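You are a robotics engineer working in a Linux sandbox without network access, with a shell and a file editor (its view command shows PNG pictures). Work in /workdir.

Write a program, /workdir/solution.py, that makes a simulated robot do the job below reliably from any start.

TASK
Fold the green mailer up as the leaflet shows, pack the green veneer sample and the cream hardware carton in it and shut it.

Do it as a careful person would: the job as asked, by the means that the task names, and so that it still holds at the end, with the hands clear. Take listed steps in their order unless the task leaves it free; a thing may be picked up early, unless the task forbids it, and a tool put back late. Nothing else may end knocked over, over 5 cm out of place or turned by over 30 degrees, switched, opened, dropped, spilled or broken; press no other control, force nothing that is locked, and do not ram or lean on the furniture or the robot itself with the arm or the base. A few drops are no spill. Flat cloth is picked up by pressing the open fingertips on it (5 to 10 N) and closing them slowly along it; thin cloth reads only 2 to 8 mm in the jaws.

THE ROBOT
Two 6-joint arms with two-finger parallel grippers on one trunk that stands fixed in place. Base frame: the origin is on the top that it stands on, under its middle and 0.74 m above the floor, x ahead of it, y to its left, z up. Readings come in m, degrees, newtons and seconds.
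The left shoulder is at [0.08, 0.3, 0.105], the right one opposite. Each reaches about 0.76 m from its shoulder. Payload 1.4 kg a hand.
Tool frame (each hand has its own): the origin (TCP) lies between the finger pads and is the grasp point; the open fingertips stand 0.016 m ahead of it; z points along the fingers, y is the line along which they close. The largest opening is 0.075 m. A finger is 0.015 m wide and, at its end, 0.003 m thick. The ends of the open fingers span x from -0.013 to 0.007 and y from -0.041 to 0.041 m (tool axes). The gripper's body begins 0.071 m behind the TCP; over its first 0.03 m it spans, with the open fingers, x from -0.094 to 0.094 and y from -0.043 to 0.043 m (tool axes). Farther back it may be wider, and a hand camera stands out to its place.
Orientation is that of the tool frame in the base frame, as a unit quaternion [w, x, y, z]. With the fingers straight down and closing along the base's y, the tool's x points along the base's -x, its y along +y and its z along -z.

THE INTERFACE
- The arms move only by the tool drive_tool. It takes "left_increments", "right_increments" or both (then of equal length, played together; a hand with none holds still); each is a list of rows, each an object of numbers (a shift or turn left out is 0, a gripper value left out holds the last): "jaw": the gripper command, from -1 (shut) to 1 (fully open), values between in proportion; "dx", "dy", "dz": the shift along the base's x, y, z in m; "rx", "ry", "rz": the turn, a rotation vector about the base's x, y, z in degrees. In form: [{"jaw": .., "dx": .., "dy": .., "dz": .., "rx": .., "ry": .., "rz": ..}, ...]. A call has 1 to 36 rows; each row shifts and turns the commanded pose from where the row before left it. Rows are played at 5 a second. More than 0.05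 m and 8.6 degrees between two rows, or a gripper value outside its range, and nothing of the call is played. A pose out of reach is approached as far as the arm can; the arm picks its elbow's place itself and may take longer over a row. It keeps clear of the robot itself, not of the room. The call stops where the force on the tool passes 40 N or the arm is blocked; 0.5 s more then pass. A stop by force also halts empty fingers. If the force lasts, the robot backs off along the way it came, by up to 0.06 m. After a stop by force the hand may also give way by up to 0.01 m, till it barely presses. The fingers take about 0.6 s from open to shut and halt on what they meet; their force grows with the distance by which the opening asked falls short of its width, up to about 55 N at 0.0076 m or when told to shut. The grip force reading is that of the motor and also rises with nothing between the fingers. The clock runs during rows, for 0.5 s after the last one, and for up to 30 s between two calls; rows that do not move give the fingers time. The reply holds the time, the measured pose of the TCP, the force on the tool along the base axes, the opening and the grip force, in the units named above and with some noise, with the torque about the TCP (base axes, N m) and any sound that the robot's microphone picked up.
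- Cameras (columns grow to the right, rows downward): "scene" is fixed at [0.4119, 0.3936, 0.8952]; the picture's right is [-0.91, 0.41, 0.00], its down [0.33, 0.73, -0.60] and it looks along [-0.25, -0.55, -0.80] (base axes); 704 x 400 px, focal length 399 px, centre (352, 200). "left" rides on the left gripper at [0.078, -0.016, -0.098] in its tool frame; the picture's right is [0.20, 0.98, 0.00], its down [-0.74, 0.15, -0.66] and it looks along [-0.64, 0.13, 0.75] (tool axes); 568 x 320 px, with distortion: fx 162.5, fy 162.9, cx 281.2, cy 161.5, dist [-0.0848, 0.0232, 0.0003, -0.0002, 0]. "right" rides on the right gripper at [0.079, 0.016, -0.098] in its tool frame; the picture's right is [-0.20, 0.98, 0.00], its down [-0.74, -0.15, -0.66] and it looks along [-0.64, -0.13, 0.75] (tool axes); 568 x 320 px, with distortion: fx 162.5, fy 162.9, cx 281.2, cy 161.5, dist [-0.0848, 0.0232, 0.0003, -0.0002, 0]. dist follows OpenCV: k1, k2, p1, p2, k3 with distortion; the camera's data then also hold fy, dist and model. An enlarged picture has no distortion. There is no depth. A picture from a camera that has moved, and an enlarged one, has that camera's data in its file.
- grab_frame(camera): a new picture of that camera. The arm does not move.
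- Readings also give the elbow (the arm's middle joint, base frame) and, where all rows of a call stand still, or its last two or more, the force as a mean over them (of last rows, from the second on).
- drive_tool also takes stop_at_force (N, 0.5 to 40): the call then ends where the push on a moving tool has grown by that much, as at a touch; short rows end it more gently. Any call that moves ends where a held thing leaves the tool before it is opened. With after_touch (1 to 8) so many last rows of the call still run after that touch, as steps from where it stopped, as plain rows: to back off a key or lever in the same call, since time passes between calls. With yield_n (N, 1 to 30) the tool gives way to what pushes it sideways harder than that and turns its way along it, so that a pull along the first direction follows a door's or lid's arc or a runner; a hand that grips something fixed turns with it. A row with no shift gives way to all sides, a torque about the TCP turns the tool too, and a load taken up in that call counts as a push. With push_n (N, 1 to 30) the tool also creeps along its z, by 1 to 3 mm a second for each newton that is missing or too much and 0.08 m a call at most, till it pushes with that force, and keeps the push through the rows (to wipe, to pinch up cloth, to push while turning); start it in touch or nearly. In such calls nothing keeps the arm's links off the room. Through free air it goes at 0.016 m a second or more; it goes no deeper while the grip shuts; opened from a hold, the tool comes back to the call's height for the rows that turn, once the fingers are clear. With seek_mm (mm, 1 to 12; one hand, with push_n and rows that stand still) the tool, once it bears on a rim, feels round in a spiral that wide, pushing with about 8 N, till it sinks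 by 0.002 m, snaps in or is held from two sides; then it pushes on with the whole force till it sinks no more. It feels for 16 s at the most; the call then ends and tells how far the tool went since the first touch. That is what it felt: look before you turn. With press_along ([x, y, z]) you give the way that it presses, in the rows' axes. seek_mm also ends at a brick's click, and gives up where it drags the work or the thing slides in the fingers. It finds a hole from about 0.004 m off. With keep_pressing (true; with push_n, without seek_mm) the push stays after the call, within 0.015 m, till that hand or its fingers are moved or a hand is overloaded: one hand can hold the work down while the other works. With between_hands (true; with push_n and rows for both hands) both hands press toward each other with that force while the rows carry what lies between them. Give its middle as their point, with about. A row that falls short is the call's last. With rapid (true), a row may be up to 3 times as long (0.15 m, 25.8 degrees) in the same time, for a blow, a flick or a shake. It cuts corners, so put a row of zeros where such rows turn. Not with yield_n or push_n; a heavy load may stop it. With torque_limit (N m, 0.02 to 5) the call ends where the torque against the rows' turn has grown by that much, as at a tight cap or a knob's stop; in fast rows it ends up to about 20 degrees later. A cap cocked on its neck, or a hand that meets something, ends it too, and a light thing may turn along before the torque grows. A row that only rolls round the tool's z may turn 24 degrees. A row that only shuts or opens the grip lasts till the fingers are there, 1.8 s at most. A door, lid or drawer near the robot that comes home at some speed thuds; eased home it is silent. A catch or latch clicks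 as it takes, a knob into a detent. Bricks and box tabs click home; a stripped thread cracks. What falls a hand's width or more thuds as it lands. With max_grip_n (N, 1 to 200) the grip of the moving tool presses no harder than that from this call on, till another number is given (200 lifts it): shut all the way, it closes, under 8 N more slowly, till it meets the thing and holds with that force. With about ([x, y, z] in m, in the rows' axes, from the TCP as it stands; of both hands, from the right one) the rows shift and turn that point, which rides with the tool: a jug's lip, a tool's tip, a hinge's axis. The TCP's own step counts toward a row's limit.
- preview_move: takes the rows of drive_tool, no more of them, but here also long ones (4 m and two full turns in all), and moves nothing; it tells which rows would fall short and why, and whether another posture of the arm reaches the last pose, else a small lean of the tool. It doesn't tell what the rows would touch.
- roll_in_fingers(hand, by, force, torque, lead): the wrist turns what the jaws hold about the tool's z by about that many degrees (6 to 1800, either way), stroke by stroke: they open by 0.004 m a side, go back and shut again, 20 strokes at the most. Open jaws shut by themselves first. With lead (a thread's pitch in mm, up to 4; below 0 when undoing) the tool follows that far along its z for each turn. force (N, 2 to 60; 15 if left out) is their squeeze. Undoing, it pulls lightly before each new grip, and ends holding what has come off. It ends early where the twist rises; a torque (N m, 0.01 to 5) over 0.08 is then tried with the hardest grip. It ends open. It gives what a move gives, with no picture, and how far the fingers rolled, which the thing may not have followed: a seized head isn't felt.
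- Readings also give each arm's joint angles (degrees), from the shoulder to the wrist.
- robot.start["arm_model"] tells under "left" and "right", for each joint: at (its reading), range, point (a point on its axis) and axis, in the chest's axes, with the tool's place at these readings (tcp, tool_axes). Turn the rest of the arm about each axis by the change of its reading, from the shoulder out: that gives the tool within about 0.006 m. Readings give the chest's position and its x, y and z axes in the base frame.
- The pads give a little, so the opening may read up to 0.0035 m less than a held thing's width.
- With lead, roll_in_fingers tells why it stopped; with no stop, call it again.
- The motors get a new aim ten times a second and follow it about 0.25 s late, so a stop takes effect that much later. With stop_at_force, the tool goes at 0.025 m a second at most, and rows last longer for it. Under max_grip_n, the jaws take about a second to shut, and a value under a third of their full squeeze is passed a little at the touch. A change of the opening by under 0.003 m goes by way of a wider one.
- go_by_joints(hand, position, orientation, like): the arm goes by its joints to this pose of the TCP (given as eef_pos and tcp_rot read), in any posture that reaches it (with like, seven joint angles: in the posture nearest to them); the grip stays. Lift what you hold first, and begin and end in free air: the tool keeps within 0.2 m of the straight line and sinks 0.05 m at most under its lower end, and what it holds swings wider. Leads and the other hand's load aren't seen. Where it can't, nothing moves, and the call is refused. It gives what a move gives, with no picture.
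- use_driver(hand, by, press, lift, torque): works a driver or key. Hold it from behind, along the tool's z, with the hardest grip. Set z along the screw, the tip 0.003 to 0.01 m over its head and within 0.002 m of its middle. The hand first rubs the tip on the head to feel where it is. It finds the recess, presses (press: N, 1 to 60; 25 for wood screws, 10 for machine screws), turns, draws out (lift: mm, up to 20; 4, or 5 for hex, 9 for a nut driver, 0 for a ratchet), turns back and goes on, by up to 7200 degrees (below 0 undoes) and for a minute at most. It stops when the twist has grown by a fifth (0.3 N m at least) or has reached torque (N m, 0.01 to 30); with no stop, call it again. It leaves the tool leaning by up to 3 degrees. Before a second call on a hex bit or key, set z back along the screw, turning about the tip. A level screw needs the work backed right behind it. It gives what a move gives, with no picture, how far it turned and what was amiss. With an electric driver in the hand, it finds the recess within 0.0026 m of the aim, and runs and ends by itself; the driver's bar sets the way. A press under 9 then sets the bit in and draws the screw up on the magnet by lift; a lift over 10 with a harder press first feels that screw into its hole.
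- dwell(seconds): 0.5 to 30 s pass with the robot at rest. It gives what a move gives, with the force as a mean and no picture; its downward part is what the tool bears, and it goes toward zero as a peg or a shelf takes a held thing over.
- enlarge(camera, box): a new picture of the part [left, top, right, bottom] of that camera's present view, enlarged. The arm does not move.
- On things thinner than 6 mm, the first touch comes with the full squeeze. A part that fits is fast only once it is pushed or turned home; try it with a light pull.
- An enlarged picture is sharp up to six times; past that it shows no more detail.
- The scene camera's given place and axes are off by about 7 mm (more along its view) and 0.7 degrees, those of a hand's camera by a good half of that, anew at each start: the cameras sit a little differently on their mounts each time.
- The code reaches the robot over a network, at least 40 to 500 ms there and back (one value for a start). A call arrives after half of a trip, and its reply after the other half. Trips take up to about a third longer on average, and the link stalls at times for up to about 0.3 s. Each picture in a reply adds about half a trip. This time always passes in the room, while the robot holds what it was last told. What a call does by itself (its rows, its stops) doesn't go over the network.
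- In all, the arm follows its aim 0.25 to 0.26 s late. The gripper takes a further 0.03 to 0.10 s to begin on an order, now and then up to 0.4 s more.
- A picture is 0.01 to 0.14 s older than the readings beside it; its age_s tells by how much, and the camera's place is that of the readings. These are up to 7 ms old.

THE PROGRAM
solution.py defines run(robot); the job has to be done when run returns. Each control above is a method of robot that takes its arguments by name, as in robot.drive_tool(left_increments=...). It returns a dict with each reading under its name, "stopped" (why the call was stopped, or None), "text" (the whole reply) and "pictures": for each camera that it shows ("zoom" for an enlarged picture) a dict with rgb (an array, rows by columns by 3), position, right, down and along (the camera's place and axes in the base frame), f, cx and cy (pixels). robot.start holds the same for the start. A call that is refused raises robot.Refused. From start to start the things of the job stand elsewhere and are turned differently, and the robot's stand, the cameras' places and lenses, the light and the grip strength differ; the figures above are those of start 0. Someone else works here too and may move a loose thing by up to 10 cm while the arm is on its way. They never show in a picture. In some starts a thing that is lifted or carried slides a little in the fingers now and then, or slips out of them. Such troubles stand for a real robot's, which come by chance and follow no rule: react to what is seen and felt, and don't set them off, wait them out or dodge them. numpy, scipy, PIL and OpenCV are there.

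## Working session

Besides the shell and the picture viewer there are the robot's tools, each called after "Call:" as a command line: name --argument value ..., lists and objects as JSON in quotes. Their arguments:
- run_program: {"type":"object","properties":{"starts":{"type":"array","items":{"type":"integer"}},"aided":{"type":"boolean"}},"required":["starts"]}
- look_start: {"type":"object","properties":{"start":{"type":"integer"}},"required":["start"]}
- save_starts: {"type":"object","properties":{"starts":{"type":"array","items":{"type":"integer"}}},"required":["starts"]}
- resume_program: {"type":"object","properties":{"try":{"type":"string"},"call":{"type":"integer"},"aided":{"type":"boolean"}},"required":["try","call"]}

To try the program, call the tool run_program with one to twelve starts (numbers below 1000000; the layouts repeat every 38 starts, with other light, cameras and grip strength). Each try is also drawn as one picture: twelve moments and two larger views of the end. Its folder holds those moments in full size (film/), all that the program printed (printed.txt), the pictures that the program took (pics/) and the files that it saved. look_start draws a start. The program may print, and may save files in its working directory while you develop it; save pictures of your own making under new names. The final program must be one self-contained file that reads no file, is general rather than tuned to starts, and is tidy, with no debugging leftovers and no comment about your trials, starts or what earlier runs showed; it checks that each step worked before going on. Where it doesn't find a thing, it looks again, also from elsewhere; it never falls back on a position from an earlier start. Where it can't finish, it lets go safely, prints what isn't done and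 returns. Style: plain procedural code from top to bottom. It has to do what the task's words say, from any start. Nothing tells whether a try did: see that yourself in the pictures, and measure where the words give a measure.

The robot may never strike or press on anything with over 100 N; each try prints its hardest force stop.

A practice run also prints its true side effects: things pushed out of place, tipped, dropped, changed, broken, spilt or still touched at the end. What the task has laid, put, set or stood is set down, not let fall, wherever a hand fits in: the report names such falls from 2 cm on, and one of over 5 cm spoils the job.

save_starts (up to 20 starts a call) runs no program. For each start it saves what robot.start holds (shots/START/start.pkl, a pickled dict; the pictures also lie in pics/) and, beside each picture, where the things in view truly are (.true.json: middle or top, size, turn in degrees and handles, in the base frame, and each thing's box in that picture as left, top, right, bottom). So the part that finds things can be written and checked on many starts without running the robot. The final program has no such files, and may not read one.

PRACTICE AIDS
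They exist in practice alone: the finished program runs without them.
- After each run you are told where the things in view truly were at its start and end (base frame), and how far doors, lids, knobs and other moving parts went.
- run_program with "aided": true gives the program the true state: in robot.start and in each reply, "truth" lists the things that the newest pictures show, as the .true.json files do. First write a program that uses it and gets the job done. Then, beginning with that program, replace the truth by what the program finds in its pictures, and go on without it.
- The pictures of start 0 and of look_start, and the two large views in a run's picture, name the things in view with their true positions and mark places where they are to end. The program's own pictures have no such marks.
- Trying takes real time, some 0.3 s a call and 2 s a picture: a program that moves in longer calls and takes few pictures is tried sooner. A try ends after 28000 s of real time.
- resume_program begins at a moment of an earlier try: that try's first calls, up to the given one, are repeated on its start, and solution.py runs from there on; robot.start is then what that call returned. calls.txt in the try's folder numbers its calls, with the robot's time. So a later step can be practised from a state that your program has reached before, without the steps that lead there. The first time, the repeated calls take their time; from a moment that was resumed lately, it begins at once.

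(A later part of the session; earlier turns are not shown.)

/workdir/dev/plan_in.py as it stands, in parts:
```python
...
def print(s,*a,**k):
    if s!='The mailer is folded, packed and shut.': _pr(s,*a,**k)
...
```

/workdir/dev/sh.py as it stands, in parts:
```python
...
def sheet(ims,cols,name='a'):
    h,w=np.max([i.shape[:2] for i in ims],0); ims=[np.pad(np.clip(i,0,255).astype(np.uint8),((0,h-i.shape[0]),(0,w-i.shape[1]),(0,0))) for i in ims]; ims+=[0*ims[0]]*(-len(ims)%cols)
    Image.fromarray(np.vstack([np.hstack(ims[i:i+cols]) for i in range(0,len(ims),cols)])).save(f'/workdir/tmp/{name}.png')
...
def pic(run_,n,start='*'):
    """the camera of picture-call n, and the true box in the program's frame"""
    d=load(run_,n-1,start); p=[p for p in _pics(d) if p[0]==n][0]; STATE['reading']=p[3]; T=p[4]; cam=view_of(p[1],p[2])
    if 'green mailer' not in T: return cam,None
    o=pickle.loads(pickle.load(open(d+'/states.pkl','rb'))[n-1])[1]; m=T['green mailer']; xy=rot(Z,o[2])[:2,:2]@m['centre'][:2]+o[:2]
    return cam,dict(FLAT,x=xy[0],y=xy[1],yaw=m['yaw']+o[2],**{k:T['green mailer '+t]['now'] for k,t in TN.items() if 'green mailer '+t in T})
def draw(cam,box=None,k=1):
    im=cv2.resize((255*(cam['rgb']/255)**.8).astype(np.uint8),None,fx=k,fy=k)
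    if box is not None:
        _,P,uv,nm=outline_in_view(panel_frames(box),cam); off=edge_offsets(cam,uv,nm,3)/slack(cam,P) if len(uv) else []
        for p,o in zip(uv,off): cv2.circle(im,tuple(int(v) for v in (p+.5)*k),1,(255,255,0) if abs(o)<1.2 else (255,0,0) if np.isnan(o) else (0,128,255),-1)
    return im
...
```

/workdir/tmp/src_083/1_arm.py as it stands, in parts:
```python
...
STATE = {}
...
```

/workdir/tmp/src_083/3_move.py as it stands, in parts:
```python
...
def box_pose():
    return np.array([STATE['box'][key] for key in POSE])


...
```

```bash
cd /workdir; cat src/6_plan.py src/9_run.py
```

```text
# ---------------------------------------------------------------- choosing where the mailer should lie

HOLDS = list(product(SIDE, (1, -1), (125, 100, 135)))
PLACES = lattice(np.arange(0.12, 0.53, 0.015), np.arange(-0.42, 0.43, 0.015), range(-198, 20, 6))


def wrapped(change):
    """A change of pose, with its turn taken the short way round."""
    return change - 360 * np.round(change / 360 * Z)


def room_at(hand, ways, poses, room=30.0, other=None):
    """For each pose of the ways, the arm's least room on them: in degrees at a joint or in millimetres round the arm."""
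    room, turns = np.zeros(len(poses)) + room, rot(Z, poses[:, 2])
    for exact, way in product((False, True), ways):
        live = np.flatnonzero(room > 0)
        if not len(live):
            break
        p, R = turns[live] @ way['p'] + poses[live] * [1, 1, 0], turns[live] @ way['R']
        if exact:
            q = true_inverse(hand, p, R)
            aim = pressing(hand, q, way['at'], turns[live] @ way['force'])
            room[live] = np.min([room[live], joint_room(q), joint_room(aim), 1000 * body_gap(hand, aim),
                                 1000 * arm_room(hand, q, way['width'], other=other)], 0)
        else:
            room[live[joint_room(inverse(hand, p, R)) < -3]] = 0
    return room


def mailer_room(poses):
    """For each pose, how far (mm) the mailer keeps from the things round it and, with more care, its weight from the table's edge."""
    rim = rim_points(panel_frames(lying_at(0 * Z, STATE['box'])))[::6]
    points = with_radii(put(rim, poses), [0.012] * len(rim))
    feet = [[*foot_of(hand)[:2], z, 0.055] for hand in SIDE for z in (0.03, 0.1)]
    return 1000 * np.min([leaflet_distance(points[..., :3]).min(-1) - 0.012, ball_gap(points, item_balls()),
                          ball_gap(points[..., rim[:, 2] > 0.015, :], np.vstack([POST[:8], feet])),
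                          0.22 * (on_table(put(np.array([[0, 0.06, 0], [0, -0.02, 0]]), poses)).min(-1) - 0.012)], 0)


def gap_between(hand, ways, other_ways, poses, shape):
    """For each pose, the least gap (mm) between the two arms on their ways, and between their links and the mailer."""
    turns, middles, arms = rot(Z, poses[:, 2])[:, None], poses[:, None] * [1, 1, 0], []
    for arm, path in ((hand, ways), (OTHER[hand], other_ways))[:1 + bool(other_ways)]:
        p, R = (np.array([way[key] for way in path if 'alone' not in way]) for key in 'pR')
        arms.append(arm_balls(arm, true_inverse(arm, put(p, poses), turns @ R), 0))
    links = np.concatenate(arms, 1)[:, :, 20:]
    card = card_distance(panel_frames(lying_at(0 * Z, shape)), (links[..., :3] - middles[:, None]) @ turns, NAMES[:5]) - links[..., 3]
    apart = ball_gap(*(balls.reshape(len(poses), -1, 4) for balls in arms)) if other_ways else 1
    return 1000 * np.minimum(apart - 0.008, card.min((1, 2)) + 0.01)


def best_of(places, jobs, helps, angles):
    """The job (hand, side, ways), the other hand's hold and the mailer's pose that leave the arms the most room, and that room.

    helps(hold, side) gives the ways of the other hand; the angles are those of panels that the job takes out of the arms' way.
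    """
    change = wrapped(places - box_pose())
    poses = box_pose() + np.vstack([0 * Z, change])
    effort = np.r_[-1.5, 12 * np.hypot(*change.T[:2]) + 0.02 * abs(change[:, 2])]
    best, choice = -99, None
    for hand, side, ways in jobs:
        room = room_at(hand, ways, poses, 13)
        room[room > 0] = np.minimum(room[room > 0], 2 * mailer_room(poses[room > 0]))
        for hold in (hold for hold in HOLDS if hold[0] != hand):
            other_ways = helps(hold, side)
            both = room_at(hold[0], hold_path(hold, easy_wall())[:3:2] + other_ways, poses, room)
            toll = effort + (hold != STATE['hold']) + 2 * (hold[1] == side) + 1.5 * (hold[2] != 125) + 999 * (both <= 0)
            for batch in np.array_split(np.argsort(toll - both)[:400], min(20, len(poses))):
                if both[batch[0]] - toll[batch[0]] > best:
                    least = np.minimum(both[batch], gap_between(hand, ways, other_ways, poses[batch], dict(STATE['box'], **angles)))
                    scores = least - toll[batch] - 999 * (least <= 0)
                    if scores.max() > best:
                        best, choice = scores.max(), ((hand, side, ways), hold, poses[batch[scores.argmax()]], least[scores.argmax()])
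    return choice


def best_place(jobs, helps, **angles):
    """Like best_of, first among the places nearby and then ever farther."""
    away = np.linalg.norm(wrapped(PLACES - box_pose()) * [1, 1, 0.002], axis=1)
    for places, enough in ((PLACES[away < 0.07], 10), (PLACES[::5], 10), (PLACES, 0)):
        choice = best_of(places, jobs, helps, angles)
        if choice and choice[3] > enough:
            return choice
    raise Trouble('there is no place where both hands reach the mailer')


def hold_room(poses):
    """For each of the mailer's poses and each hold, the arm's room while the other arm rests."""
    resting = {hand: arm_balls(hand, STATE['rest'][hand], OPEN) for hand in SIDE}
    return np.stack([room_at(hold[0], hold_path(hold, easy_wall())[:3:2], poses, other=resting[OTHER[hold[0]]]) for hold in HOLDS], -1)


def easy_wall():
    """The angle at which the front wall is held while the mailer is moved."""
    return (68, 83, 88)[min(2, len(STATE['folded']))]


def next_stroke(goal, last_hold):
    """The hold for the next stroke on the mailer's way to the goal, the number of poses that it lasts, and the whole way; or None."""
    start, rng = box_pose(), np.random.default_rng(0)
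    change = wrapped(goal - start)
    least, choice = 50, None
    for count, enough in ((1, 2.5), (100, 4.5), (500, 50)):
        changes = change - np.outer(np.arange(count) % 2, Z) * 360 * np.sign(change[2]) * (abs(change[2]) > 100)
        corners = start + np.linspace(0, 1, 4)[:, None, None] * changes
        corners[1:3, 1:] += (rng.normal(size=(count - 1, 3)) + rng.normal(size=(2, count - 1, 3))) * [0.035, 0.05, 15]
        length = (np.linalg.norm(np.diff(corners, axis=0) * [1, 1, 0.004], axis=2)).sum(0)
        steps = int(np.median(length) / 0.075) + 1
        tracks = np.concatenate([np.linspace(a, b, steps, endpoint=False) for a, b in zip(corners, corners[1:])] + [corners[3:]])
        clear = mailer_room(tracks)
        free = (clear >= min(0, clear[0, 0]) - 1).all(0)
        if not free.any():
            continue
        tracks, length = tracks[:, free], length[free]
        room = hold_room(tracks.reshape(-1, 3))
        toll = np.where(room > 0, np.exp(-abs(room) / 3), 99).reshape(len(tracks), -1, len(HOLDS))
        to_go, swaps = toll[-1] + [last_hold not in (None, hold) for hold in HOLDS], []
        for here in toll[-2::-1]:
            stay = here + to_go
            to_go = np.minimum(stay, 1 + 3 * here + (stay + 2 * here).min(1, keepdims=True))
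            swaps.insert(0, to_go < stay)
        cost = stay + length[:, None] + [hold != STATE['hold'] for hold in HOLDS]
        track, k = np.unravel_index(cost.argmin(), cost.shape)
        if cost.min() < least:
            least, choice = cost.min(), (HOLDS[k], ([swap[track, k] for swap in swaps[1:]] + [True]).index(True) + 2, tracks[:, track])
        if least < enough:
            return choice
    return None


# ---------------------------------------------------------------- the job

def free_hands():
    """Let go of everything and draw both hands back; the hand that holds the mailer first lays it down."""
    stand_still()
    holder = STATE['hold'] and opening(STATE['hold'][0]) > 0.0008 and STATE['hold'][0]
    for hand in sorted(SIDE, key=lambda hand: hand == holder):
        try:
            if hand == holder:
                STATE['way'][hand]['width'] = 0
                release()
            elif arm_room(hand, joints(hand), opening(hand), STATE['box']) < 0.02:
                let_go(hand)
        except Trouble:
            let_go(hand)
    STATE['hold'] = None
    for hand in SIDE:
        settle(hand)


def attempt(action, name, *more):
    """Do a step; where it goes wrong, free the hands. Tells whether it ran through."""
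    try:
        action(name, *more)
        return True
    except (Trouble, STATE['robot'].Refused) as trouble:
        print('%s (%s): %s.' % (action.__name__.replace('_', ' ').capitalize(), name, trouble))
        free_hands()
        return False


def fold(action, name, least=None, tries=4):
    """Repeat the action till the named panel is seen to stand at the least angle or more, or else till it is felt to be folded."""
    unsure = (name, 'tuck') if name == 'lid' else (name,)
    while STATE['box'][name] < least if least else name not in STATE['folded']:
        if not tries:
            raise Trouble('the %s panel is not folded' % name)
        tries -= 1
        if attempt(action, name):
            look(*unsure, hand=STATE['worker'])
        else:
            look(*unsure, 'front', 'back')


def pack(name):
    """Put the item in till it is seen to lie in the mailer."""
    for _ in range(5):
        attempt(put_in, name)
        look(hand=STATE['worker'])
        top = CARD + sum(ITEMS[item][2] for item in STATE['packed'] + [name])
        if name not in STATE['items'] and any(lies_in_mailer(name, STATE['worker'], top) for _ in range(2)):
            return STATE['packed'].append(name)
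    raise Trouble('the %s is not packed' % name)


def do_job():
    find_mailer()
    for name in ITEMS:
        attempt(locate, name)
    items, STATE['items'] = STATE['items'], {}
    track, STATE['items'] = np.linspace(box_pose(), back_wall_place()[3], 9), items
    for name in ITEMS:
        any(attempt(put_aside, name, track) for _ in range(4))
    fold(raise_front_wall, 'front', 56, 14)
    hold, goal = back_wall_place()[2:]
    bring(goal, hold)
    release()
    look('front')
    STATE['places'].append(box_pose())
    for hand in SIDE:
        rest(OTHER[hand])
        calibrate(hand, 4)
    fold(raise_back_wall, 'back', 20)
    fold(overfold_back_wall, 'back', 51)
    first, second = '+-' if STATE['worker'] == 'right' else '-+'
    for name in ('front ear' + first, 'back ear' + first, 'front ear' + second, 'back ear' + second):
        fold(fold_ear, name, 45)
    for tag in (second, first):
        fold(raise_flap, 'outer' + tag, 40)
    fold(roll_first_wall, 'outer' + first)
    fold(roll_second_wall, 'outer' + second)
    for tag in (second, first):
        attempt(seat_wall, 'outer' + tag)
        look(hand=STATE['worker'])
    for name in ITEMS:
        pack(name)
    for tag in (first, second):
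        fold(fold_wing, 'wing' + tag)
    fold(lay_lid, 'lid', 38)
    fold(shut_lid, 'lid', 80)
    for hand in SIDE:
        rest(hand)


def run(robot):
    STATE.update(robot=robot, reading=robot.start, error=dict.fromkeys(SIDE, ERROR_GUESS), command={}, way={}, mount={}, rest={},
                 items={}, load={}, sightings=[], folded=[], packed=[], clicks=0, hold=None, worker=None, chance=np.random.default_rng(0))
    STATE['last seen'] = {}
    try:
        stand_still()
        do_job()
        print('The mailer is folded, packed and shut.')
    except (Trouble, robot.Refused) as trouble:
        undone = ['folded up'] * (len(STATE['folded']) < 2) + ['packed'] * (len(STATE['packed']) < 2) + ['shut']
        print('Stopped because %s: the mailer is not %s.' % (trouble, ' or '.join(undone)))
        with suppress(Trouble, robot.Refused):
            free_hands()
            for hand in SIDE:
                rest(hand)
```

```bash
cd /workdir; sed -n 1,175p src/8_steps.py; cat > tmp/q.py <<'E'
exec(open('/workdir/dev/sh.py').read())
ims=[]
for n in (103,106,114,117):
    try:
        cam,box=pic(83,n,22); ims.append(draw(cam,box))
    except Exception as e: print(n,e)
print(STATE['items'],STATE['leaflet'],box_pose())
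sheet(ims,2)
E
python3 tmp/q.py
```

```text
# ---------------------------------------------------------------- holding and sliding the mailer

def held(wall, **options):
    """The holding hand's waypoint, for the pose at which it has the mailer."""
    return at_pose([front_hold(STATE['hold'], wall, **options)], STATE['held at'])[0]


def hold_wall(wall, **options):
    move(STATE['hold'][0], [held(wall, **options)], rest=1)
    STATE['box']['front'] = wall


def release(kept_upright=False):
    """Let go of the front wall; it springs back unless something keeps it upright."""
    if STATE['hold']:
        wall = 84 if kept_upright else easy_wall() if STATE['folded'] else min(68, STATE['box']['front'])
        hold = STATE['hold']
        STATE.update(hold=None, grips={})
        STATE['box']['front'] = wall if wall > 80 else min(60, wall)
        away, astride, shut = at_pose(hold_path(hold, wall)[:3], STATE['held at'])
        move(hold[0], [shut, astride, astride, away])


def take_hold(hold):
    if hold != STATE['hold']:
        if STATE['hold']:
            release()
            rest(OTHER[hold[0]])
            look('front', hand=hold[0])
        rest(OTHER[hold[0]])
        visit(hold[0], on_box(hold_path(hold, easy_wall())), rest=1, max_grip_n=200)
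        if not 0.001 < opening(hold[0]) < 0.005:
            raise Trouble('the front wall is not in the jaws')
        STATE.update({'hold': hold, 'held at': box_pose(), 'grips': {hold[0]: 0.0008}})
        STATE['box']['front'] = easy_wall()


def bring(goal, last_hold=None):
    """Slide the mailer to the goal by its front wall, changing the hold where an arm runs out of room."""
    for _ in range(9):
        if (abs(wrapped(goal - box_pose())) < [0.008, 0.008, 3]).all():
            return
        stroke = next_stroke(goal, last_hold)
        if not stroke:
            drag_toward(goal)
            continue
        (hold, count, poses), wall = stroke, easy_wall()
        take_hold(hold)
        rest(OTHER[hold[0]])
        offset = STATE['held at'] - box_pose()
        move(hold[0], [held(wall)] + [at_pose([front_hold(hold, wall)], pose + offset)[0] for pose in poses[1:count]], rest=1)
        STATE.update({'held at': poses[count - 1] + offset, 'box': dict(lying_at(poses[count - 1], STATE['box']), front=wall)})
        look()
    raise Trouble('the mailer does not come to where it is needed')


def arrange(jobs, helps, **angles):
    """Lay the mailer where one of the jobs can be done, and give that job and the hold for it."""
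    job, hold, goal = best_place(jobs, helps, **angles)[:3]
    bring(goal, hold)
    return (*job, hold)


def side_of(name):
    return 1 if name[-1] == '+' else -1


def expect(side, **angles):
    """Note the angles that the panels on that side should now have."""
    STATE['box'].update({name.replace('_', ' ') + ('+' if side > 0 else '-'): angle for name, angle in angles.items()})


def jobs_for(ways, sides=(1, -1)):
    """The ways for the + side as jobs on the given sides, each for the hand that faces that side while the lid is away."""
    return [(hand, -SIDE[hand], mirrored(ways, -SIDE[hand])) for hand in SIDE if -SIDE[hand] in sides]


def clear_of_mailer(hand, way):
    balls = tool_balls(hand, way['p'], way['R'], way['width'])
    return (card_distance(panel_frames(STATE['box']), balls[:, :3], NAMES[1:]) - balls[:, 3]).min() > -0.006


def drag(spots, start, goal):
    """Press a finger on one of the spots of a thing and slide that from the start to the goal."""
    release()
    poses = np.linspace(start, goal, 6)
    for spot, lean in product(spots, (20, 36)):
        options = [(hand, step(spot, leaning(*angles), 0, force=-5 * Z, pace=0.02))
                   for angles in lattice(*[(0, lean, -lean)] * 2, range(0, 360, 30)) for hand in SIDE]
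        rooms = [room_at(hand, [press, backed_off(press, 0.04)], poses, 15 * press['R'][2, 2] ** 4).min()
                 * clear_of_mailer(hand, at_pose([press], start)[0]) for hand, press in options]
        if max(rooms) > 1:
            break
    else:
        raise Trouble('no hand can slide it')
    hand, press = options[np.argmax(rooms)]
    first, last = at_pose([press], start) + at_pose([press], goal)
    pull = press['force'] + 4.5 * unit(last['p'] - first['p'])
    rest(OTHER[hand])
    STATE['worker'] = hand
    visit(hand, [backed_off(first, 0.04), backed_off(first, 0.008), dict(first, pace=0.004), dict(first, force=pull), dict(last, force=pull),
                 last, backed_off(last, 0), backed_off(last, 0.04)])


def drag_toward(goal):
    """Slide the mailer a part of the way to the goal with a finger on its bottom."""
    shift = (goal - box_pose()) * [1, 1, 0]
    if np.linalg.norm(shift) < 0.02:
        raise Trouble('there is no way to turn the mailer')
    nearer = box_pose() + shift * min(1, 0.08 / np.linalg.norm(shift))
    drag([[0, -0.01, CARD + sum(ITEMS[name][2] for name in STATE['packed'])]], box_pose(), nearer)
    STATE['box'] = lying_at(nearer, STATE['box'])
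    look(hand=STATE['worker'])


# ---------------------------------------------------------------- the folds

def raise_front_wall(name):
    wall = STATE['box'][name]
    path = pinch_path(wall, 0.03) if wall < 35 else overfold_path(wall, 0.03)
    options = [(hand, mirrored(path, side)) for hand in SIDE for side in (1, -1)]
    shifts = lattice(*[np.arange(-12, 13) * 0.02 if wall < 5 else [0]] * 2, [0])
    poses = box_pose() + shifts
    clear = np.minimum(np.where(shifts.any(1), mailer_room(poses), 10), hold_room(poses).max(1) - 3)
    rooms = np.array([room_at(hand, ways, poses, np.minimum(clear, 10)) for hand, ways in options])
    k, i = np.unravel_index(np.where(rooms > 0, rooms - 4 * shifts.any(1) - 10 * np.linalg.norm(shifts, axis=1), -99).argmax(), rooms.shape)
    hand, ways = options[k]
    if rooms[k, i] <= 0:
        raise Trouble('no hand reaches the front wall')
    if shifts[i].any():
        drag([[0, 0.045, CARD]], box_pose(), poses[i])
        return STATE['box'].update(zip(POSE, poses[i]))
    if hand != STATE['worker']:
        STATE['worker'] = hand
        rest(OTHER[hand])
        look(hand=hand)
    ways = on_box(ways)
    if wall < 35:
        visit(hand, ways, max_grip_n=22)
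    else:
        visit(hand, ways[:5], max_grip_n=22)
        move(hand, ways[5:], max_grip_n=200)
    STATE['box'][name] = wall + 20 if wall < 35 else 65


def raise_back_wall(name):
    """One hand lifts the blank so that the other can take a wing; then it presses the bottom down while the other folds."""
    top, (hand, side, ways), hold, goal = back_wall_place()
    bring(goal, hold)
    take_hold(hold)
    beside, astride, shut, low = on_box(ways[:4])
    travel(hand, beside)
    for lift in (0.12, 0.145, 0.095, 0.17):
        move(hold[0], [held(52, lift=lift)], rest=3)
        move(hand, [astride, shut], rest=2, max_grip_n=200)
        if opening(hand) > 0.001:
            break
        move(hand, [astride, beside])
    else:
        return hold_wall(68)
    move_hands({hand: [low], hold[0]: [held(68)]})
    STATE['box'].update({'front': 68, name: 18})
    expect(side, wing=22)
    release()
    press = on_box(press_path(hold, top > 100))
    visit(hold[0], press)
    move(hand, on_box(ways[4:]))
    move(hold[0], press[2::-1])
    STATE['box'][name] = 0.8 * top - 41
    STATE['worker'] = hand


def overfold_back_wall(name):
    hand, _, ways, hold = arrange(jobs_for(back_push_path(STATE['box'][name])), lambda hold, side: press_path(hold, True), back=114)
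    release()
{'veneer sample': array([ 0.03, -0.57, 90.  ]), 'hardware carton': array([ -0.12,  -0.48, 270.  ])} [-0.099 -0.18  89.1  ] [  0.27   -0.105 300.   ]
```

View /workdir/tmp/a.png

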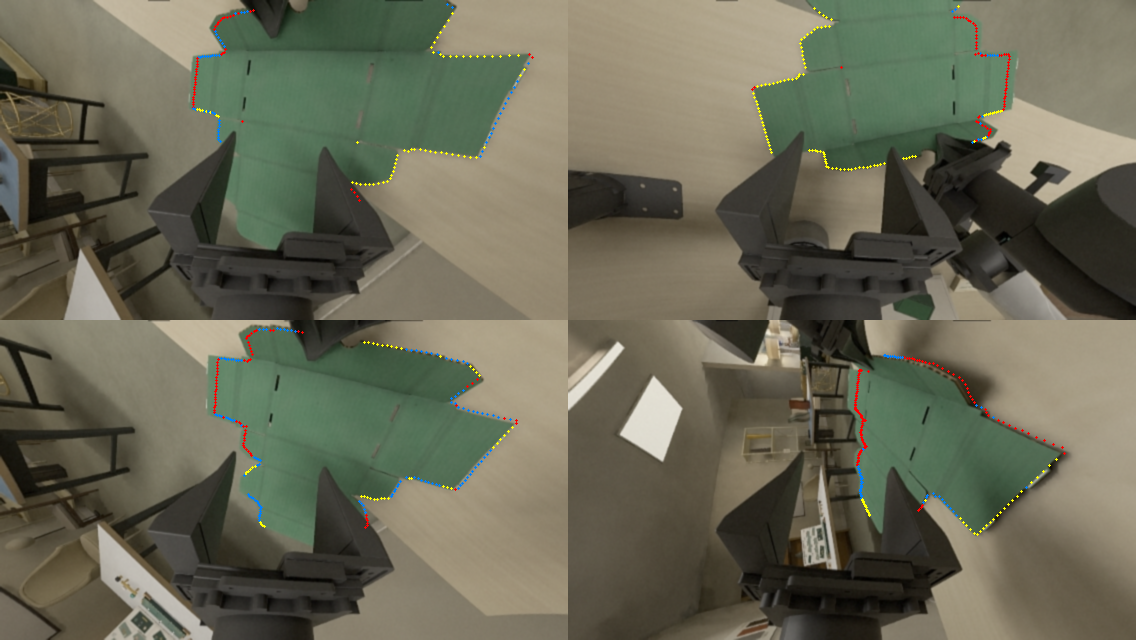

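```bash
cd /workdir; cat src/5_folds.py
```

```text
# ---------------------------------------------------------------- the hands' paths, in the mailer's axes

def tipped(angle):
    """The axes of a tool whose jaws close along v, its fingers tipped by the angle toward the front wall's edge."""
    return tool_axes(-Y * sin(angle) - Z * cos(angle), X)


def pinch_path(wall, u):
    """One finger presses beside the front wall's hinge, the other nips its edge, and the hand tips over and back."""
    reach = 0.0608 * cos(wall)
    outer, wide = -np.sign(tipped(0)[1, 1]), min(OPEN, reach + 0.014)
    beside = np.array([u, -0.0615 - reach, 0])
    heel = beside + wide * Y + CARD * Z
    ways = [step(beside + 0.06 * Z, tipped(-6), wide, outer),
            step(beside + 0.008 * Z, tipped(-6), wide, outer, pace=0.02),
            step(beside, tipped(-6), wide, outer, -4 * Z, pace=0.004),
            step((beside + heel) / 2, tipped(-3.5), wide, 0, -15 * Z)]
    for share in (0.25, 0.5, 0.75, 1, 1):
        width = wide - share * 0.005
        way = step(heel - Y * width / 2 * (1 - 0.6 * share) - 0.001 * Z, tipped(share - 3.5), width, -0.6 * share * outer, -17 * Z)
        ways.append(dict(way, width=wide - 0.016 * share))
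    for angle, press in [(a, 17) for a in np.r_[0, np.linspace(4, 55, 8)]] + [(55, 6), (12, 5)]:
        way = step(heel + 0.003 * sin(angle) * Z, tipped(angle), wide - 0.005 - 0.003 * sin(angle), -outer, -press * Z, 0.016)
        ways.append(dict(way, width=wide - 0.022))
    return ways + [step(heel + 0.004 * Z, tipped(5), OPEN, -outer), step(heel + 0.07 * Z, tipped(0), OPEN, -outer)]


def overfold_path(wall, u):
    """The closing jaws stand the half raised front wall up, and the hand bends it on past upright."""
    hinge, inner, wide = np.array([u, -0.0565, CARD / 2]), np.sign(tipped(0)[1, 1]), min(OPEN, 0.0608 * cos(wall) + 0.018)
    heel = hinge + [0, 0.004, CARD / 2]
    ways = [step(heel + height * Z, tipped(0), wide, inner) for height in (0.07, 0.008)]
    ways += [step(heel, tipped(0), width, inner, -12 * Z, 0.005) for width in [wide] + [0.003] * 4]
    ways += [step(hinge - 0.009 * tipped(angle)[:, 2], tipped(angle), 0, 0, -4 * Z, 0.02) for angle in (0, 46, 46)]
    ways += [step(hinge + 0.011 * Z, tipped(-6), width, pace=0.02) for width in (0, 0.04, 0.04, 0.04)]
    return ways + [backed_off(ways[-1], 0.07)]


def grip(u, v, heading, side, width=0):
    """The fingertips either side of the flat card at (u, v), pointing along the heading, the camera to one side."""
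    along = rot(Z, heading)[:, 0]
    return step([u, v, CARD / 2], tool_axes(along, side * np.cross(Z, along)), width, pace=0.02)


def on_panel(way, name, **angles):
    return placed([way], *panel_frames(dict(FLAT, **angles))[name])[0]


def front_hold(hold, wall, lift=0, width=0, press=0):
    """The grip on the front wall. A hold is the hand, the side that it comes from and its fingers' heading."""
    _, side, heading = hold
    u = 0.04 if heading < 130 else 0.025
    way = backed_off(on_panel(grip(u, -0.08, heading, -1, width), 'front', front=wall), lift, Z)
    return mirrored([dict(way, force=-press * Z, at=(PANELS['front']['hinge'] + u * X - way['p']) @ way['R'])], side)[0]


def hold_path(hold, wall):
    astride = front_hold(hold, wall, width=0.04)
    return [backed_off(astride, 0.075), astride] + [front_hold(hold, wall)] * 3


def press_path(hold, far_forward):
    """Shut fingers come down on the bottom, from over the front wall; far forward, they leave room for the back wall to lean in."""
    u, v, heading, lean, force = (0.06, -0.023, 110, 60, 16) if far_forward else (0.03, 0.005, hold[2] - 10, 68, 12)
    R = on_panel(grip(0, 0, heading, 1 if far_forward and hold[2] != 125 else -1), 'front', front=lean)['R']
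    press = mirrored([step([u, v, CARD + 0.002], R, 0, 0, -force * Z, 0.01)], hold[1])[0]
    return [dict(backed_off(press, 0.09, Z), pace=0.03), dict(backed_off(press, 0.018, Z), pace=0.02), backed_off(press, 0.002, Z), press, press]


def wing_catch():
    """The open jaws come in from the side and take the + wing of the lifted blank, then sink with it."""
    catch = backed_off(on_panel(grip(0.105, 0.16, 197, 1, OPEN), 'wing+', **{'wing+': 28}), 0.038, Z)
    return [backed_off(catch, 0.065, X), catch, dict(catch, width=0),
            on_panel(grip(0.105, 0.17, 197, 1), 'wing+', back=18, **{'wing+': 25})]


def back_path(top):
    """With the + wing loose between the jaws, the hand raises the back wall to the top angle and lets it come back half way."""
    R = grip(0, 0, 197, 1)['R']
    stages = (20, 25, 0), (45, 20, 1.5), (0.76 * top, 14, 2.5), (top, 8, 3.5), (top, 8, 3.5), (0.75 * top, 8, 0), (0.48 * top, 8, 0)
    ways = [on_panel(step([0.1, 0.173, 0], R, 0.03, -np.sign(R[2, 1]), push * Z, 0.02), 'wing+', back=wall, **{'wing+': wing})
            for wall, wing, push in stages]
    return ways + [backed_off(ways[-1], 0.055)]


def back_push_path(wall):
    """Shut fingers go under the tuck flap's + edge and push the half raised back wall past upright."""
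    ways = [step([0.055, 0.0565 + 0.18 * cos(a), 0.18 * sin(a)], rot(X, 20) @ leaning(45, 0, 180), 0, 0,
                 (a > wall) * np.array([0, -sin(a), cos(a)]), 0.02) for a in np.r_[np.linspace(max(wall - 20, 6), 121, 6), 121, 95, 70, 46]]
    return [backed_off(ways[0], 0.06, X)] + ways + [backed_off(ways[-1], 0.06, X)]


def sweep(tips, first, last, force):
    """Shut fingers go behind a + flap and push it round through the tips (u, v, z, flap's angle), leaning as they go."""
    tips, first, last = np.array(tips, float), np.array(first), np.array(last)
    ways = [step(tip[:3] / 1000, leaning(*first + (last - first) * tip[3] / tips[-1, 3]), 0, 0,
                 force * (tip[3] > 0) * np.array([-sin(tip[3]), -np.sign(tips[0, 1]) * cos(tip[3]), 0]), 0.02) for tip in tips]
    return [backed_off(ways[0], 0.04)] + ways + [ways[-1], backed_off(ways[4], 0), backed_off(ways[3], 0.012, X), backed_off(ways[3], 0.06)]


def ear_path(wall):
    if wall == 'front':
        return sweep([(128, -79, 38, 0), (131, -65, 38, 0), (131, -47, 38, 30), (121, -30, 38, 60), (103, -21, 38, 90),
                      (87, -20, 38, 120)], (17, 9, 7), (38, -17, -3), 2.3)
    return sweep([(128, 98, 16, 0), (131, 82, 16, 0), (132, 58, 24, 30), (124, 40, 30, 60), (103, 31, 35, 90),
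                  (82, 32, 36, 120)], (41, 6, -112), (56, -22, -129), 2.3)


def wing_path():
    """A stroke at the + wing's edge breaks its crease; a second one brings it round, and the jaws nip it flat on the lid."""
    def tip(u, v, z, push=(0, 0, 0), width=0):
        return step(np.array([u, v, z]) / 1000, leaning(50, 22 * (z <= 120), 0), width / 1000, 1, push, 0.02)
    first = [tip(150, 84, 120), tip(128, 78, 110), tip(128, 54, 110)] + [tip(119, 20, 110, (-1.5, -3, 0))] * 2
    second = [tip(155, 35, 120), tip(140, 84, 120), tip(117, 80, 116), tip(114, 35, 116, (-1.3, -2.7, 0)), tip(101, 22, 124, (-2.7, -1.3, 0))]
    nip = [tip(102, 24, 128, -2 * X, 54), tip(80, 26, 130, -3 * X, 52), tip(63, 33, 132, -2 * X, 42)] + [tip(65, 56, 132)] * 3
    return first + second + nip + [tip(65, 40, 132, width=34), tip(130, 40, 132, width=34)]


def ear_hold(wall, ear, width=0, press=0):
    """The grip on the back wall's + ear."""
    way = on_panel(grip(0.124, 0.09, -147, 1, width), 'back ear+', **{'back': wall, 'back ear+': ear})
    return dict(way, force=-press * Z, at=(PANELS['back']['hinge'] + 0.09 * X - way['p']) @ way['R'])


def both_ears(width=0, press=0):
    """The grip across both + ears, which keeps the front and the back wall upright."""
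    return step([0.096 + width / 8, 0.015, 0.021], tool_axes(Y - Z, -Z), width, 0, -press * Z, 0.012)


def ear_path_up(wall, top):
    """The jaws take the back wall's + ear, bring the wall to the top angle and open again."""
    astride = ear_hold(wall, 70, 0.03)
    return [backed_off(astride, 0.06), astride] + [ear_hold(wall, 70)] * 3 + [
        ear_hold(wall + 3, 90, press=8), ear_hold(top, 90, press=10)] + [ear_hold(top - 2, 88, 0.022)] * 2


def both_ears_path():
    return [both_ears(0.022)] + [both_ears()] * 3 + [both_ears(press=8)] + [both_ears(0.016)] * 2 + [backed_off(both_ears(0.016), 0.08)]


def under_flap(tip, lean, push=(0, 0, 0)):
    return step(np.array(tip) / 1000, leaning(lean, 0, -175), 0, 0, push, 0.02)


def span(first, second, lean, push=(0, 0, 0), pace=0.015):
    """The fingertips at two points (in mm), the first one pushing, with the hand leant away from its camera."""
    first, second = np.array([first, second]) / 1000
    y = unit(first - second)
    return step(first, rot(y, lean) @ tool_axes(y * y[2] - Z, np.cross(Z, y)), np.linalg.norm(first - second), 1, push, pace)


def flap_path():
    """The fingers go under the + side flap of the lifted blank and push it well past upright."""
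    stages = [((245, -32, 70), 35), ((242, -32, 20), 35), ((202, -32, 20), 37), ((190, -25, 42), 45), ((163, -15, 68), 48, (-0.7, 0, 0.7)),
              ((134, -8, 82), 45, (-1.2, 0, 0.5)), ((107, -8, 68), 45, (-2, 0, 0)), ((84, -8, 58), 45, (-3.3, 0, -0.8))]
    stages += [((70, -8, 49), 45, (-4.2, 0, -2.3))] * 6 + [((107, -8, 60), 45), ((150, -8, 55), 45), ((205, -8, 90), 45)]
    return [under_flap(*numbers) for numbers in stages]


def roll_path(first):
    """One finger rolls the + inner wall over the ears, then the jaws slide down the double wall and squeeze it.

    On the first side, the other finger rights the front wall while the top crease is pressed, and then swings round the corner.
    """
    under = np.array([(224, -15, 40), (200, -15, 37), (188, -15, 54), (165, -15, 68), (134, -11, 82)])
    pushes = [(0, 0, 0), (0, 0, 0), (0, 0, 0.5), (-0.7, 0, 0.7), (-1.2, 0, 0.5)]
    if first:
        ways = [under_flap(tip, 45, push) for tip, push in zip(under, pushes)] + [span(*numbers) for numbers in (
            ((107, -6, 94), (112, -72, 60), 38, (-2, 0, 0)), ((86, -6, 92), (90, -65, 55), 35, (-3, 0, -1)),
            ((81, -6, 84), (86, -62, 52), 33, (-2, 0, -4)),
            ((75, -6, 72), (84, -61, 46), 30, (-2, 0, -7)), ((76, -4, 61), (86, -60, 40), 32, (-1.5, 0, -13)),
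            ((76, -4, 61), (85, -46, 43), 32, (-1.5, 1, -16), 0.004), ((76, -4, 59), (85, -45, 41), 32, (-1.5, 1, -19), 0.001),
            ((71, -6, 57), (84, -61, 36), 22, (-1.5, 0, -6)),
            ((71, -12, 58), (100, -68, 36), 16, (-1.5, 0, -4.5)), ((71, -20, 58), (120, -52, 32), -5, (-1.5, 0, -4.5)))]
    else:
        ways = [span(tip, tip + (1, 0, -1), -15, push) for tip, push in zip(under, pushes)] + [span(*numbers) for numbers in (
            ((107, -14, 94), (140, -14, 66), -20, (-2, 0, 0)), ((86, -14, 92), (122, -14, 65), -20, (-3, 0, -1)),
            ((81, -14, 84), (118, -14, 58), -20, (-2, 0, -4)),
            ((72, -14, 72), (109, -14, 49), -20, (-1.5, 0, -4.5)))]
    return ways + [span(*numbers) for numbers in (
        ((71, -24, 57), (103, -24, 37), -20, (-1, 0, -4.5)), ((69, -24, 45), (101, -24, 32), -20, (0, 0, -4)),
        ((71, -18, 28), (102, -18, 22), -18, (0, 0, -3)), ((72, -14, 15), (102, -14, 12), -20, (0, 0, -3)),
        ((72, -14, 15), (101, -14, 12), -20))] + [double_wall(0.013)] * 3


def double_wall(height, width=0, press=0):
    """The jaws astride the + double wall."""
    return step([0.095, -0.014, height], leaning(0, -20, -90), width, 0, press * (0.08 * X - Z), 0.012)


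def latch_path():
    """The jaws rub down the double wall, loosen, take it anew, and at last leave it."""
    return [double_wall(0.014, 0, 8), double_wall(0.011, 0, 14), double_wall(0.011, 0.012, 8), double_wall(0.024, 0.012),
            double_wall(0.011, 0.03), backed_off(double_wall(0.06, 0.03), 0.035)]


def seat_path():
    """The jaws right the front wall and slide down it, till a finger's side presses the + double wall home."""
    def astride(wall, height, width, press=0):
        way = on_panel(grip(0.038, -0.055 - height, 145, -1, width), 'front', front=wall)
        return dict(way, force=-press * Z, at=([0.08, -0.05, 0.06] - way['p']) @ way['R'])
    return [backed_off(astride(86, 0.048, 0.03), 0.06), astride(86, 0.048, 0.03)] + [astride(86, 0.046, 0.004)] * 2 + [
        astride(95, 0.046, 0.004), astride(95, 0.044, 0.004, 5)] + [astride(95, 0.037, 0.004, 22)] * 3 + [
        astride(88, 0.042, 0.03), astride(88, 0.05, 0.03), backed_off(astride(88, 0.055, 0.03), 0.04)]


def in_front(v, z, lean, push_v=0, push_z=0, out=35):
    """Shut fingers on the mailer's middle line (mm), leant out to the + side and by lean toward the lid."""
    axes = rot(X, -lean) @ leaning(out + max(0, z - 120) / 5, 0, 0)
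    return step(np.array([5, v, z]) / 1000, axes, 0, 0, (0, push_v, push_z), 0.015)


def lid_path(lid):
    """The fingers go behind the straight tuck flap and stroke the lid down, which keeps the mailer from tipping."""
    down = [(a, r, 1) for a, r in ((0, 154), (15, 143), (30, 133), (45, 126), (60, 122), (75, 120), (90, 120), (90, 120)) if a > lid - 15]
    stages = [(down[0][0] - 14, 177, 0), (down[0][0] - 13, 160, 0)] + down + [(70, 122, 0), (50, 128, 0), (28, 145, 0)]
    return [dict(in_front(58 - r * sin(a) + 5 * cos(a), 62.5 + r * cos(a) + 5 * sin(a), -max(a, 0) / 6,
                          push * (sin(a) - cos(a)), -push * (sin(a) + cos(a))), alone=True) for a, r, push in stages]


def backer(push=0):
    return step([0, 0.062, 0.042], leaning(35, 20, 0), 0, 0, -push * Y, 0.015)


def backing_path():
    return [backed_off(backer(), 0.06, unit(Y + 3 * Z)), backer()]


def on_tuck(lid, tuck, lever, push, along=0):
    """The fingertips on the tuck flap, that far from its hinge (mm), pushing square to it and along it."""
    a, b = lid + 90, lid + tuck + 90
    v = 56.5 + 109.5 * cos(a) + lever * cos(b) + 4.5 * sin(b)
    z = 62.5 + 109.5 * sin(a) + lever * sin(b) - 4.5 * cos(b)
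    return in_front(v, z, -10 - tuck / 7, -push * sin(b) - along * cos(b), push * cos(b) - along * sin(b), 18)


def crease_path():
    """The fingers bend the tuck flap over the front wall, slip round its edge and push that up and in."""
    return [on_tuck(88, 0, 44, 2, 1), on_tuck(88, 20, 44, 4.5, 1.5), on_tuck(88, 45, 45, 4.7)] + [
        in_front(v, z, -6, push, 0, 18) for v, z, push in (
            (-92, 10, 3.3), (-84, 12, 4.7), (-74, 32, 4.7), (-68, 62, 4.2), (-60, 76, 4), (-48, 78, 4), (-40, 78, 4),
            (-75, 78, 0), (-105, 85, 0))]


def tuck_path(lid, tuck):
    """The fingers push the creased tuck flap in over the front wall and take it down."""
    return [backed_off(on_tuck(lid, tuck, 38, 0), 0.025, unit(Z - Y))] + [on_tuck(*numbers) for numbers in (
        (lid, tuck, 38, 0), (lid + 4, 80, 38, 1.5), (56, 95, 38, 2.5), (55, 106, 38, 3.3), (56, 114, 38, 4), (61, 114, 38, 4), (68, 110, 38, 3.5, -1))]


def shut_path():
    return [in_front(*numbers, out=18) for numbers in ((-72, 72, -25), (-70, 125, -20), (-34, 125, -15), (-38, 95, -15, 0, -4),
                                                       (-42, 64, -15, 0, -8), (-42, 66, -15), (-42, 120, -15))]
```

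```bash
cd /workdir; sed -n 175,344p src/8_steps.py
```

```text
    release()
    press = on_box(press_path(hold, True))
    travel(hand, on_box(ways)[0])
    visit(hold[0], press)
    move(hand, on_box(ways[1:]))
    move(hold[0], press[2::-1])
    STATE['box'][name] = 52


def back_wall_place():
    """How far the back wall can be folded by its wing, and the job, the hold and the mailer's pose for that."""
    for top in (116, 97, 90, 84):
        with suppress(Trouble):
            return top, *best_place(jobs_for(wing_catch() + back_path(top)),
                                    lambda hold, side: [front_hold(hold, 52, 0.13)] + press_path(hold, top > 100))[:3]
    raise Trouble('there is no place where the back wall can be raised')


def fold_ear(name):
    hand, _, ways, hold = arrange(jobs_for(ear_path(name.split()[0]), [side_of(name)]), lambda hold, side: [front_hold(hold, 90, press=12)])
    take_hold(hold)
    hold_wall(90, press=12)
    visit(hand, on_box(ways))
    STATE['box'][name] = 60


def raise_flap(name):
    """One hand lifts the blank so that the other gets under the side flap."""
    hand, _, ways, hold = arrange(jobs_for(flap_path(), [side_of(name)]),
                                  lambda hold, side: [front_hold(hold, 70, 0.075), front_hold(hold, 54, press=8)])
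    take_hold(hold)
    ways = on_box(ways)
    visit(hand, ways[:2])
    hold_wall(70, lift=0.075)
    move(hand, ways[2:3])
    move_hands({hand: ways[3:4] * 3, hold[0]: [held(60, lift=0.025), held(54), held(54, press=8)]})
    move(hand, ways[4:])
    STATE['box'].update(front=55, back=STATE['box']['back'] - 4)
    expect(side_of(name), outer=58, front_ear=80, back_ear=72)


def roll_first_wall(name):
    """While the rolling hand keeps the front wall upright, the other rights the back wall by an ear and then grips both ears."""
    def helps(hold, side):
        return hold_path(hold, 86)[:3:2] + mirrored(ear_path_up(STATE['box']['back'], 87) + both_ears_path(), -side)
    jobs = jobs_for(roll_path(True) + latch_path() + seat_path(), [side_of(name)])
    hand, side, _, hold = arrange(jobs, helps)
    if STATE['box']['back'] < 48:
        nudge_back_wall(hold[0], -side)
        hand, side, _, hold = arrange(jobs, helps)
    ways, other = mirrored(roll_path(True), side), hold[0]
    take_hold(hold)
    hold_wall(68, press=8)
    visit(hand, on_box(ways[:6]), max_grip_n=200)
    hold_wall(84.5, press=10)
    move(hand, on_box(ways[6:8]))
    if lag(hand) > 0.015:
        raise Trouble('the side flap does not bend')
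    release(kept_upright=True)
    expect(side, outer=90, top=35, inner=15, front_ear=90, back_ear=95)
    expect(-side, outer=54, front_ear=82)
    look(hand=other)
    ear, ears = (on_box(mirrored(path, -side)) for path in (ear_path_up(STATE['box']['back'], 87), both_ears_path()))
    visit(other, ear[:5], rest=1, max_grip_n=200)
    if opening(other) < 0.001:
        raise Trouble('the back ear is not in the jaws')
    move(other, ear[5:7], rest=1)
    if lag(other) > 0.014:
        raise Trouble('the back wall does not come upright')
    STATE['box'].update(front=84, back=84)
    expect(-side, outer=45, back_ear=82)
    move(hand, on_box(ways[8:12]), max_grip_n=200)
    move(other, ear[7:] + ears[:5])
    lock_wall(name, hand, on_box(ways[12:]))
    move(other, ears[5:])


def nudge_back_wall(hand, side):
    """Lift the back wall a little by its ear, so that it comes to rest higher."""
    release()
    rest(OTHER[hand])
    look(hand=hand)
    ways = on_box(mirrored(ear_path_up(STATE['box']['back'], 70), side))
    visit(hand, ways + [backed_off(ways[-1], 0.06)], max_grip_n=200)
    look('front', 'back', hand=hand)


def roll_second_wall(name):
    path = roll_path(False)
    hand, side, _, hold = arrange(jobs_for(path + latch_path() + seat_path(), [side_of(name)]), lambda hold, side: [front_hold(hold, 88, press=10)])
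    take_hold(hold)
    hold_wall(82, press=10)
    ways = on_box(mirrored(path, side))
    visit(hand, ways[:5], max_grip_n=200)
    hold_wall(88, press=10)
    lock_wall(name, hand, ways[5:])


def seat_wall(name):
    hand, side, ways, hold = arrange(jobs_for(seat_path(), [side_of(name)]), lambda hold, side: [front_hold(hold, 88, press=10)])
    take_hold(hold)
    hold_wall(88, press=10)
    visit(hand, on_box(ways), max_grip_n=200)
    expect(side, top=91, inner=89)


def lock_wall(name, hand, ways):
    """Roll the inner wall down along the ways and rub it home under a slackening grip, till its tabs click into their slots."""
    side, STATE['clicks'] = side_of(name), 0
    move(hand, ways, max_grip_n=200)
    if not 0.006 < opening(hand) < 0.014:
        raise Trouble('the side wall has not rolled over')
    lean, rub, loose, higher, *away = on_box(mirrored(latch_path(), side))
    for again in range(3):
        if not STATE['clicks']:
            move(hand, [loose, higher, dict(higher, width=0)] * bool(again) + [lean] * 4, max_grip_n=6)
            move(hand, [rub] * 5, max_grip_n=3)
    move(hand, [loose] * 2 + away, max_grip_n=200)
    expect(side, outer=90, top=82, inner=98, front_ear=90, back_ear=90)
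    if not STATE['clicks']:
        visit(hand, on_box(mirrored(seat_path(), side)), max_grip_n=200)
    if not STATE['clicks']:
        raise Trouble('the tabs have not clicked home')
    STATE['folded'].append(name)


def fold_wing(name):
    hand, _, ways, hold = arrange(jobs_for(wing_path(), [side_of(name)]), lambda hold, side: [front_hold(hold, 88, press=10)])
    take_hold(hold)
    hold_wall(88, press=10)
    visit(hand, on_box(ways[:-2]), max_grip_n=200)
    nipped = 0.004 < opening(hand) < 0.01
    move(hand, on_box(ways[-2:]))
    STATE['box'][name] = 91 if nipped else 60
    STATE['folded'] += [name] * nipped


def lay_lid(name):
    """Lay the lid over, at a place where it can be shut too."""
    if STATE['box'][name] < 15:
        paths = lid_path(0) + crease_path() + tuck_path(52, 66) + shut_path()
        STATE['worker'] = arrange(jobs_for(paths), lambda hold, side: mirrored(backing_path(), -side), lid=88)[0]
        release()
        look(hand=STATE['worker'])
    hand = STATE['worker']
    rest(OTHER[hand])
    visit(hand, on_box(mirrored(lid_path(STATE['box'][name]), -SIDE[hand])))
    STATE['box'][name] = 48


def shut_lid(name):
    """One hand creases the tuck flap and tucks it in, while the other backs the mailer."""
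    hand, lid, tuck = STATE['worker'], STATE['box'][name], STATE['box']['tuck']
    other, side = OTHER[hand], -SIDE[hand]
    if tuck < 45:
        start = [on_tuck(angle, 0, 44, 1.2 * (angle > lid + 10)) for angle in np.linspace(lid - 14, 86, 5)]
        path = crease_path() + tuck_path(52, 66) + shut_path()
    else:
        path = tuck_path(lid, tuck) + shut_path()
        start = path[:1]
    path = [way for way in path for _ in range(3)]
    backing = on_box(mirrored(backing_path() + [backer(way['force'][1]) for way in path], -side))
    rest(other)
    visit(hand, on_box(mirrored(start + start[-1:], side)))
    visit(other, backing[:2])
    move_hands({hand: on_box(mirrored(path, side)), other: backing[2:]})
    move(other, backing[:1])
    STATE['box'].update(lid=90, tuck=90)
```

```bash
cd /workdir; ./lt 83 19 262-300 360-385
```

```text
l#263 l 0.80 M24,-1,-95 e-2,-3,0; .264 re578 r[1 -1 -3]F[2 1 0]w40 F=62; l#268 r 0.86 M24,-1,-95 e0,0,0; .270 nu815 r[0 0 -1]F[-1 1 1]w22 B=49 o+=49; l#273 r 0.73 M25,-1,-95 e-3,-2,0; plan l2(24,-1,-95) 1 125; .275 ta588 r[-1 1 1]F[1 0 1]w2 F=68 o-=51; ! 276 right hand out of reach (row 2: the arm would meet the robot's body; short by 0.005 m and 1.0 degrees); TROUBLE#278 a move was cut short move_hands>play; state; .282 re578 r[0 1 -3]F[0 0 -1]w40 F=62; l#287 r 0.86 M25,-1,-95 e-1,0,0; >#287 roll_first_wall outer-; plan l2(25,-1,-95) 1 125; .289 ta588 r[0 0 1]F[0 1 0]w2 F=67; ! 290 right hand out of reach (row 2: the arm would meet the robot's body; short by 0.005 m and 1.0 degrees); TROUBLE#292 a move was cut short move_hands>play; state; .296 re578 r[1 0 -3]F[0 0 -1]w40 F=62
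.360 se833 l[-2 1 -1]F[2 0 10]w2; ! 362 stopped in row 12 (right hand): the held thing left the tool; .365 se834 r[-19 14 23]F[-1 -1 0]w29 F=89; l#368 r 0.90 M23,-2,-64 e-1,1,0; >#368 seat_wall outer-; plan l11(23,-6,-60) 1 125; .370 br608 l[47 -6 32]F[-1 1 0]w2 tilt10; l#373 r 0.19 M24,-11,-61 e-13,35,1 tilt10 ~o+32 ~t+40 ~w--5; l#376 r 0.21 M24,-11,-61 e-9,29,1 tilt10 ~o+52 ~t+19 ~i+54 ~fe+18 ~be+28 ~be-107; l#379 r 0.20 M24,-11,-61 e4,7,2 tilt10; TROUBLE#379 the mailer does not look as expected look; state tilt10; .383 re578 l[0 1 -3]F[0 0 0]w40
```

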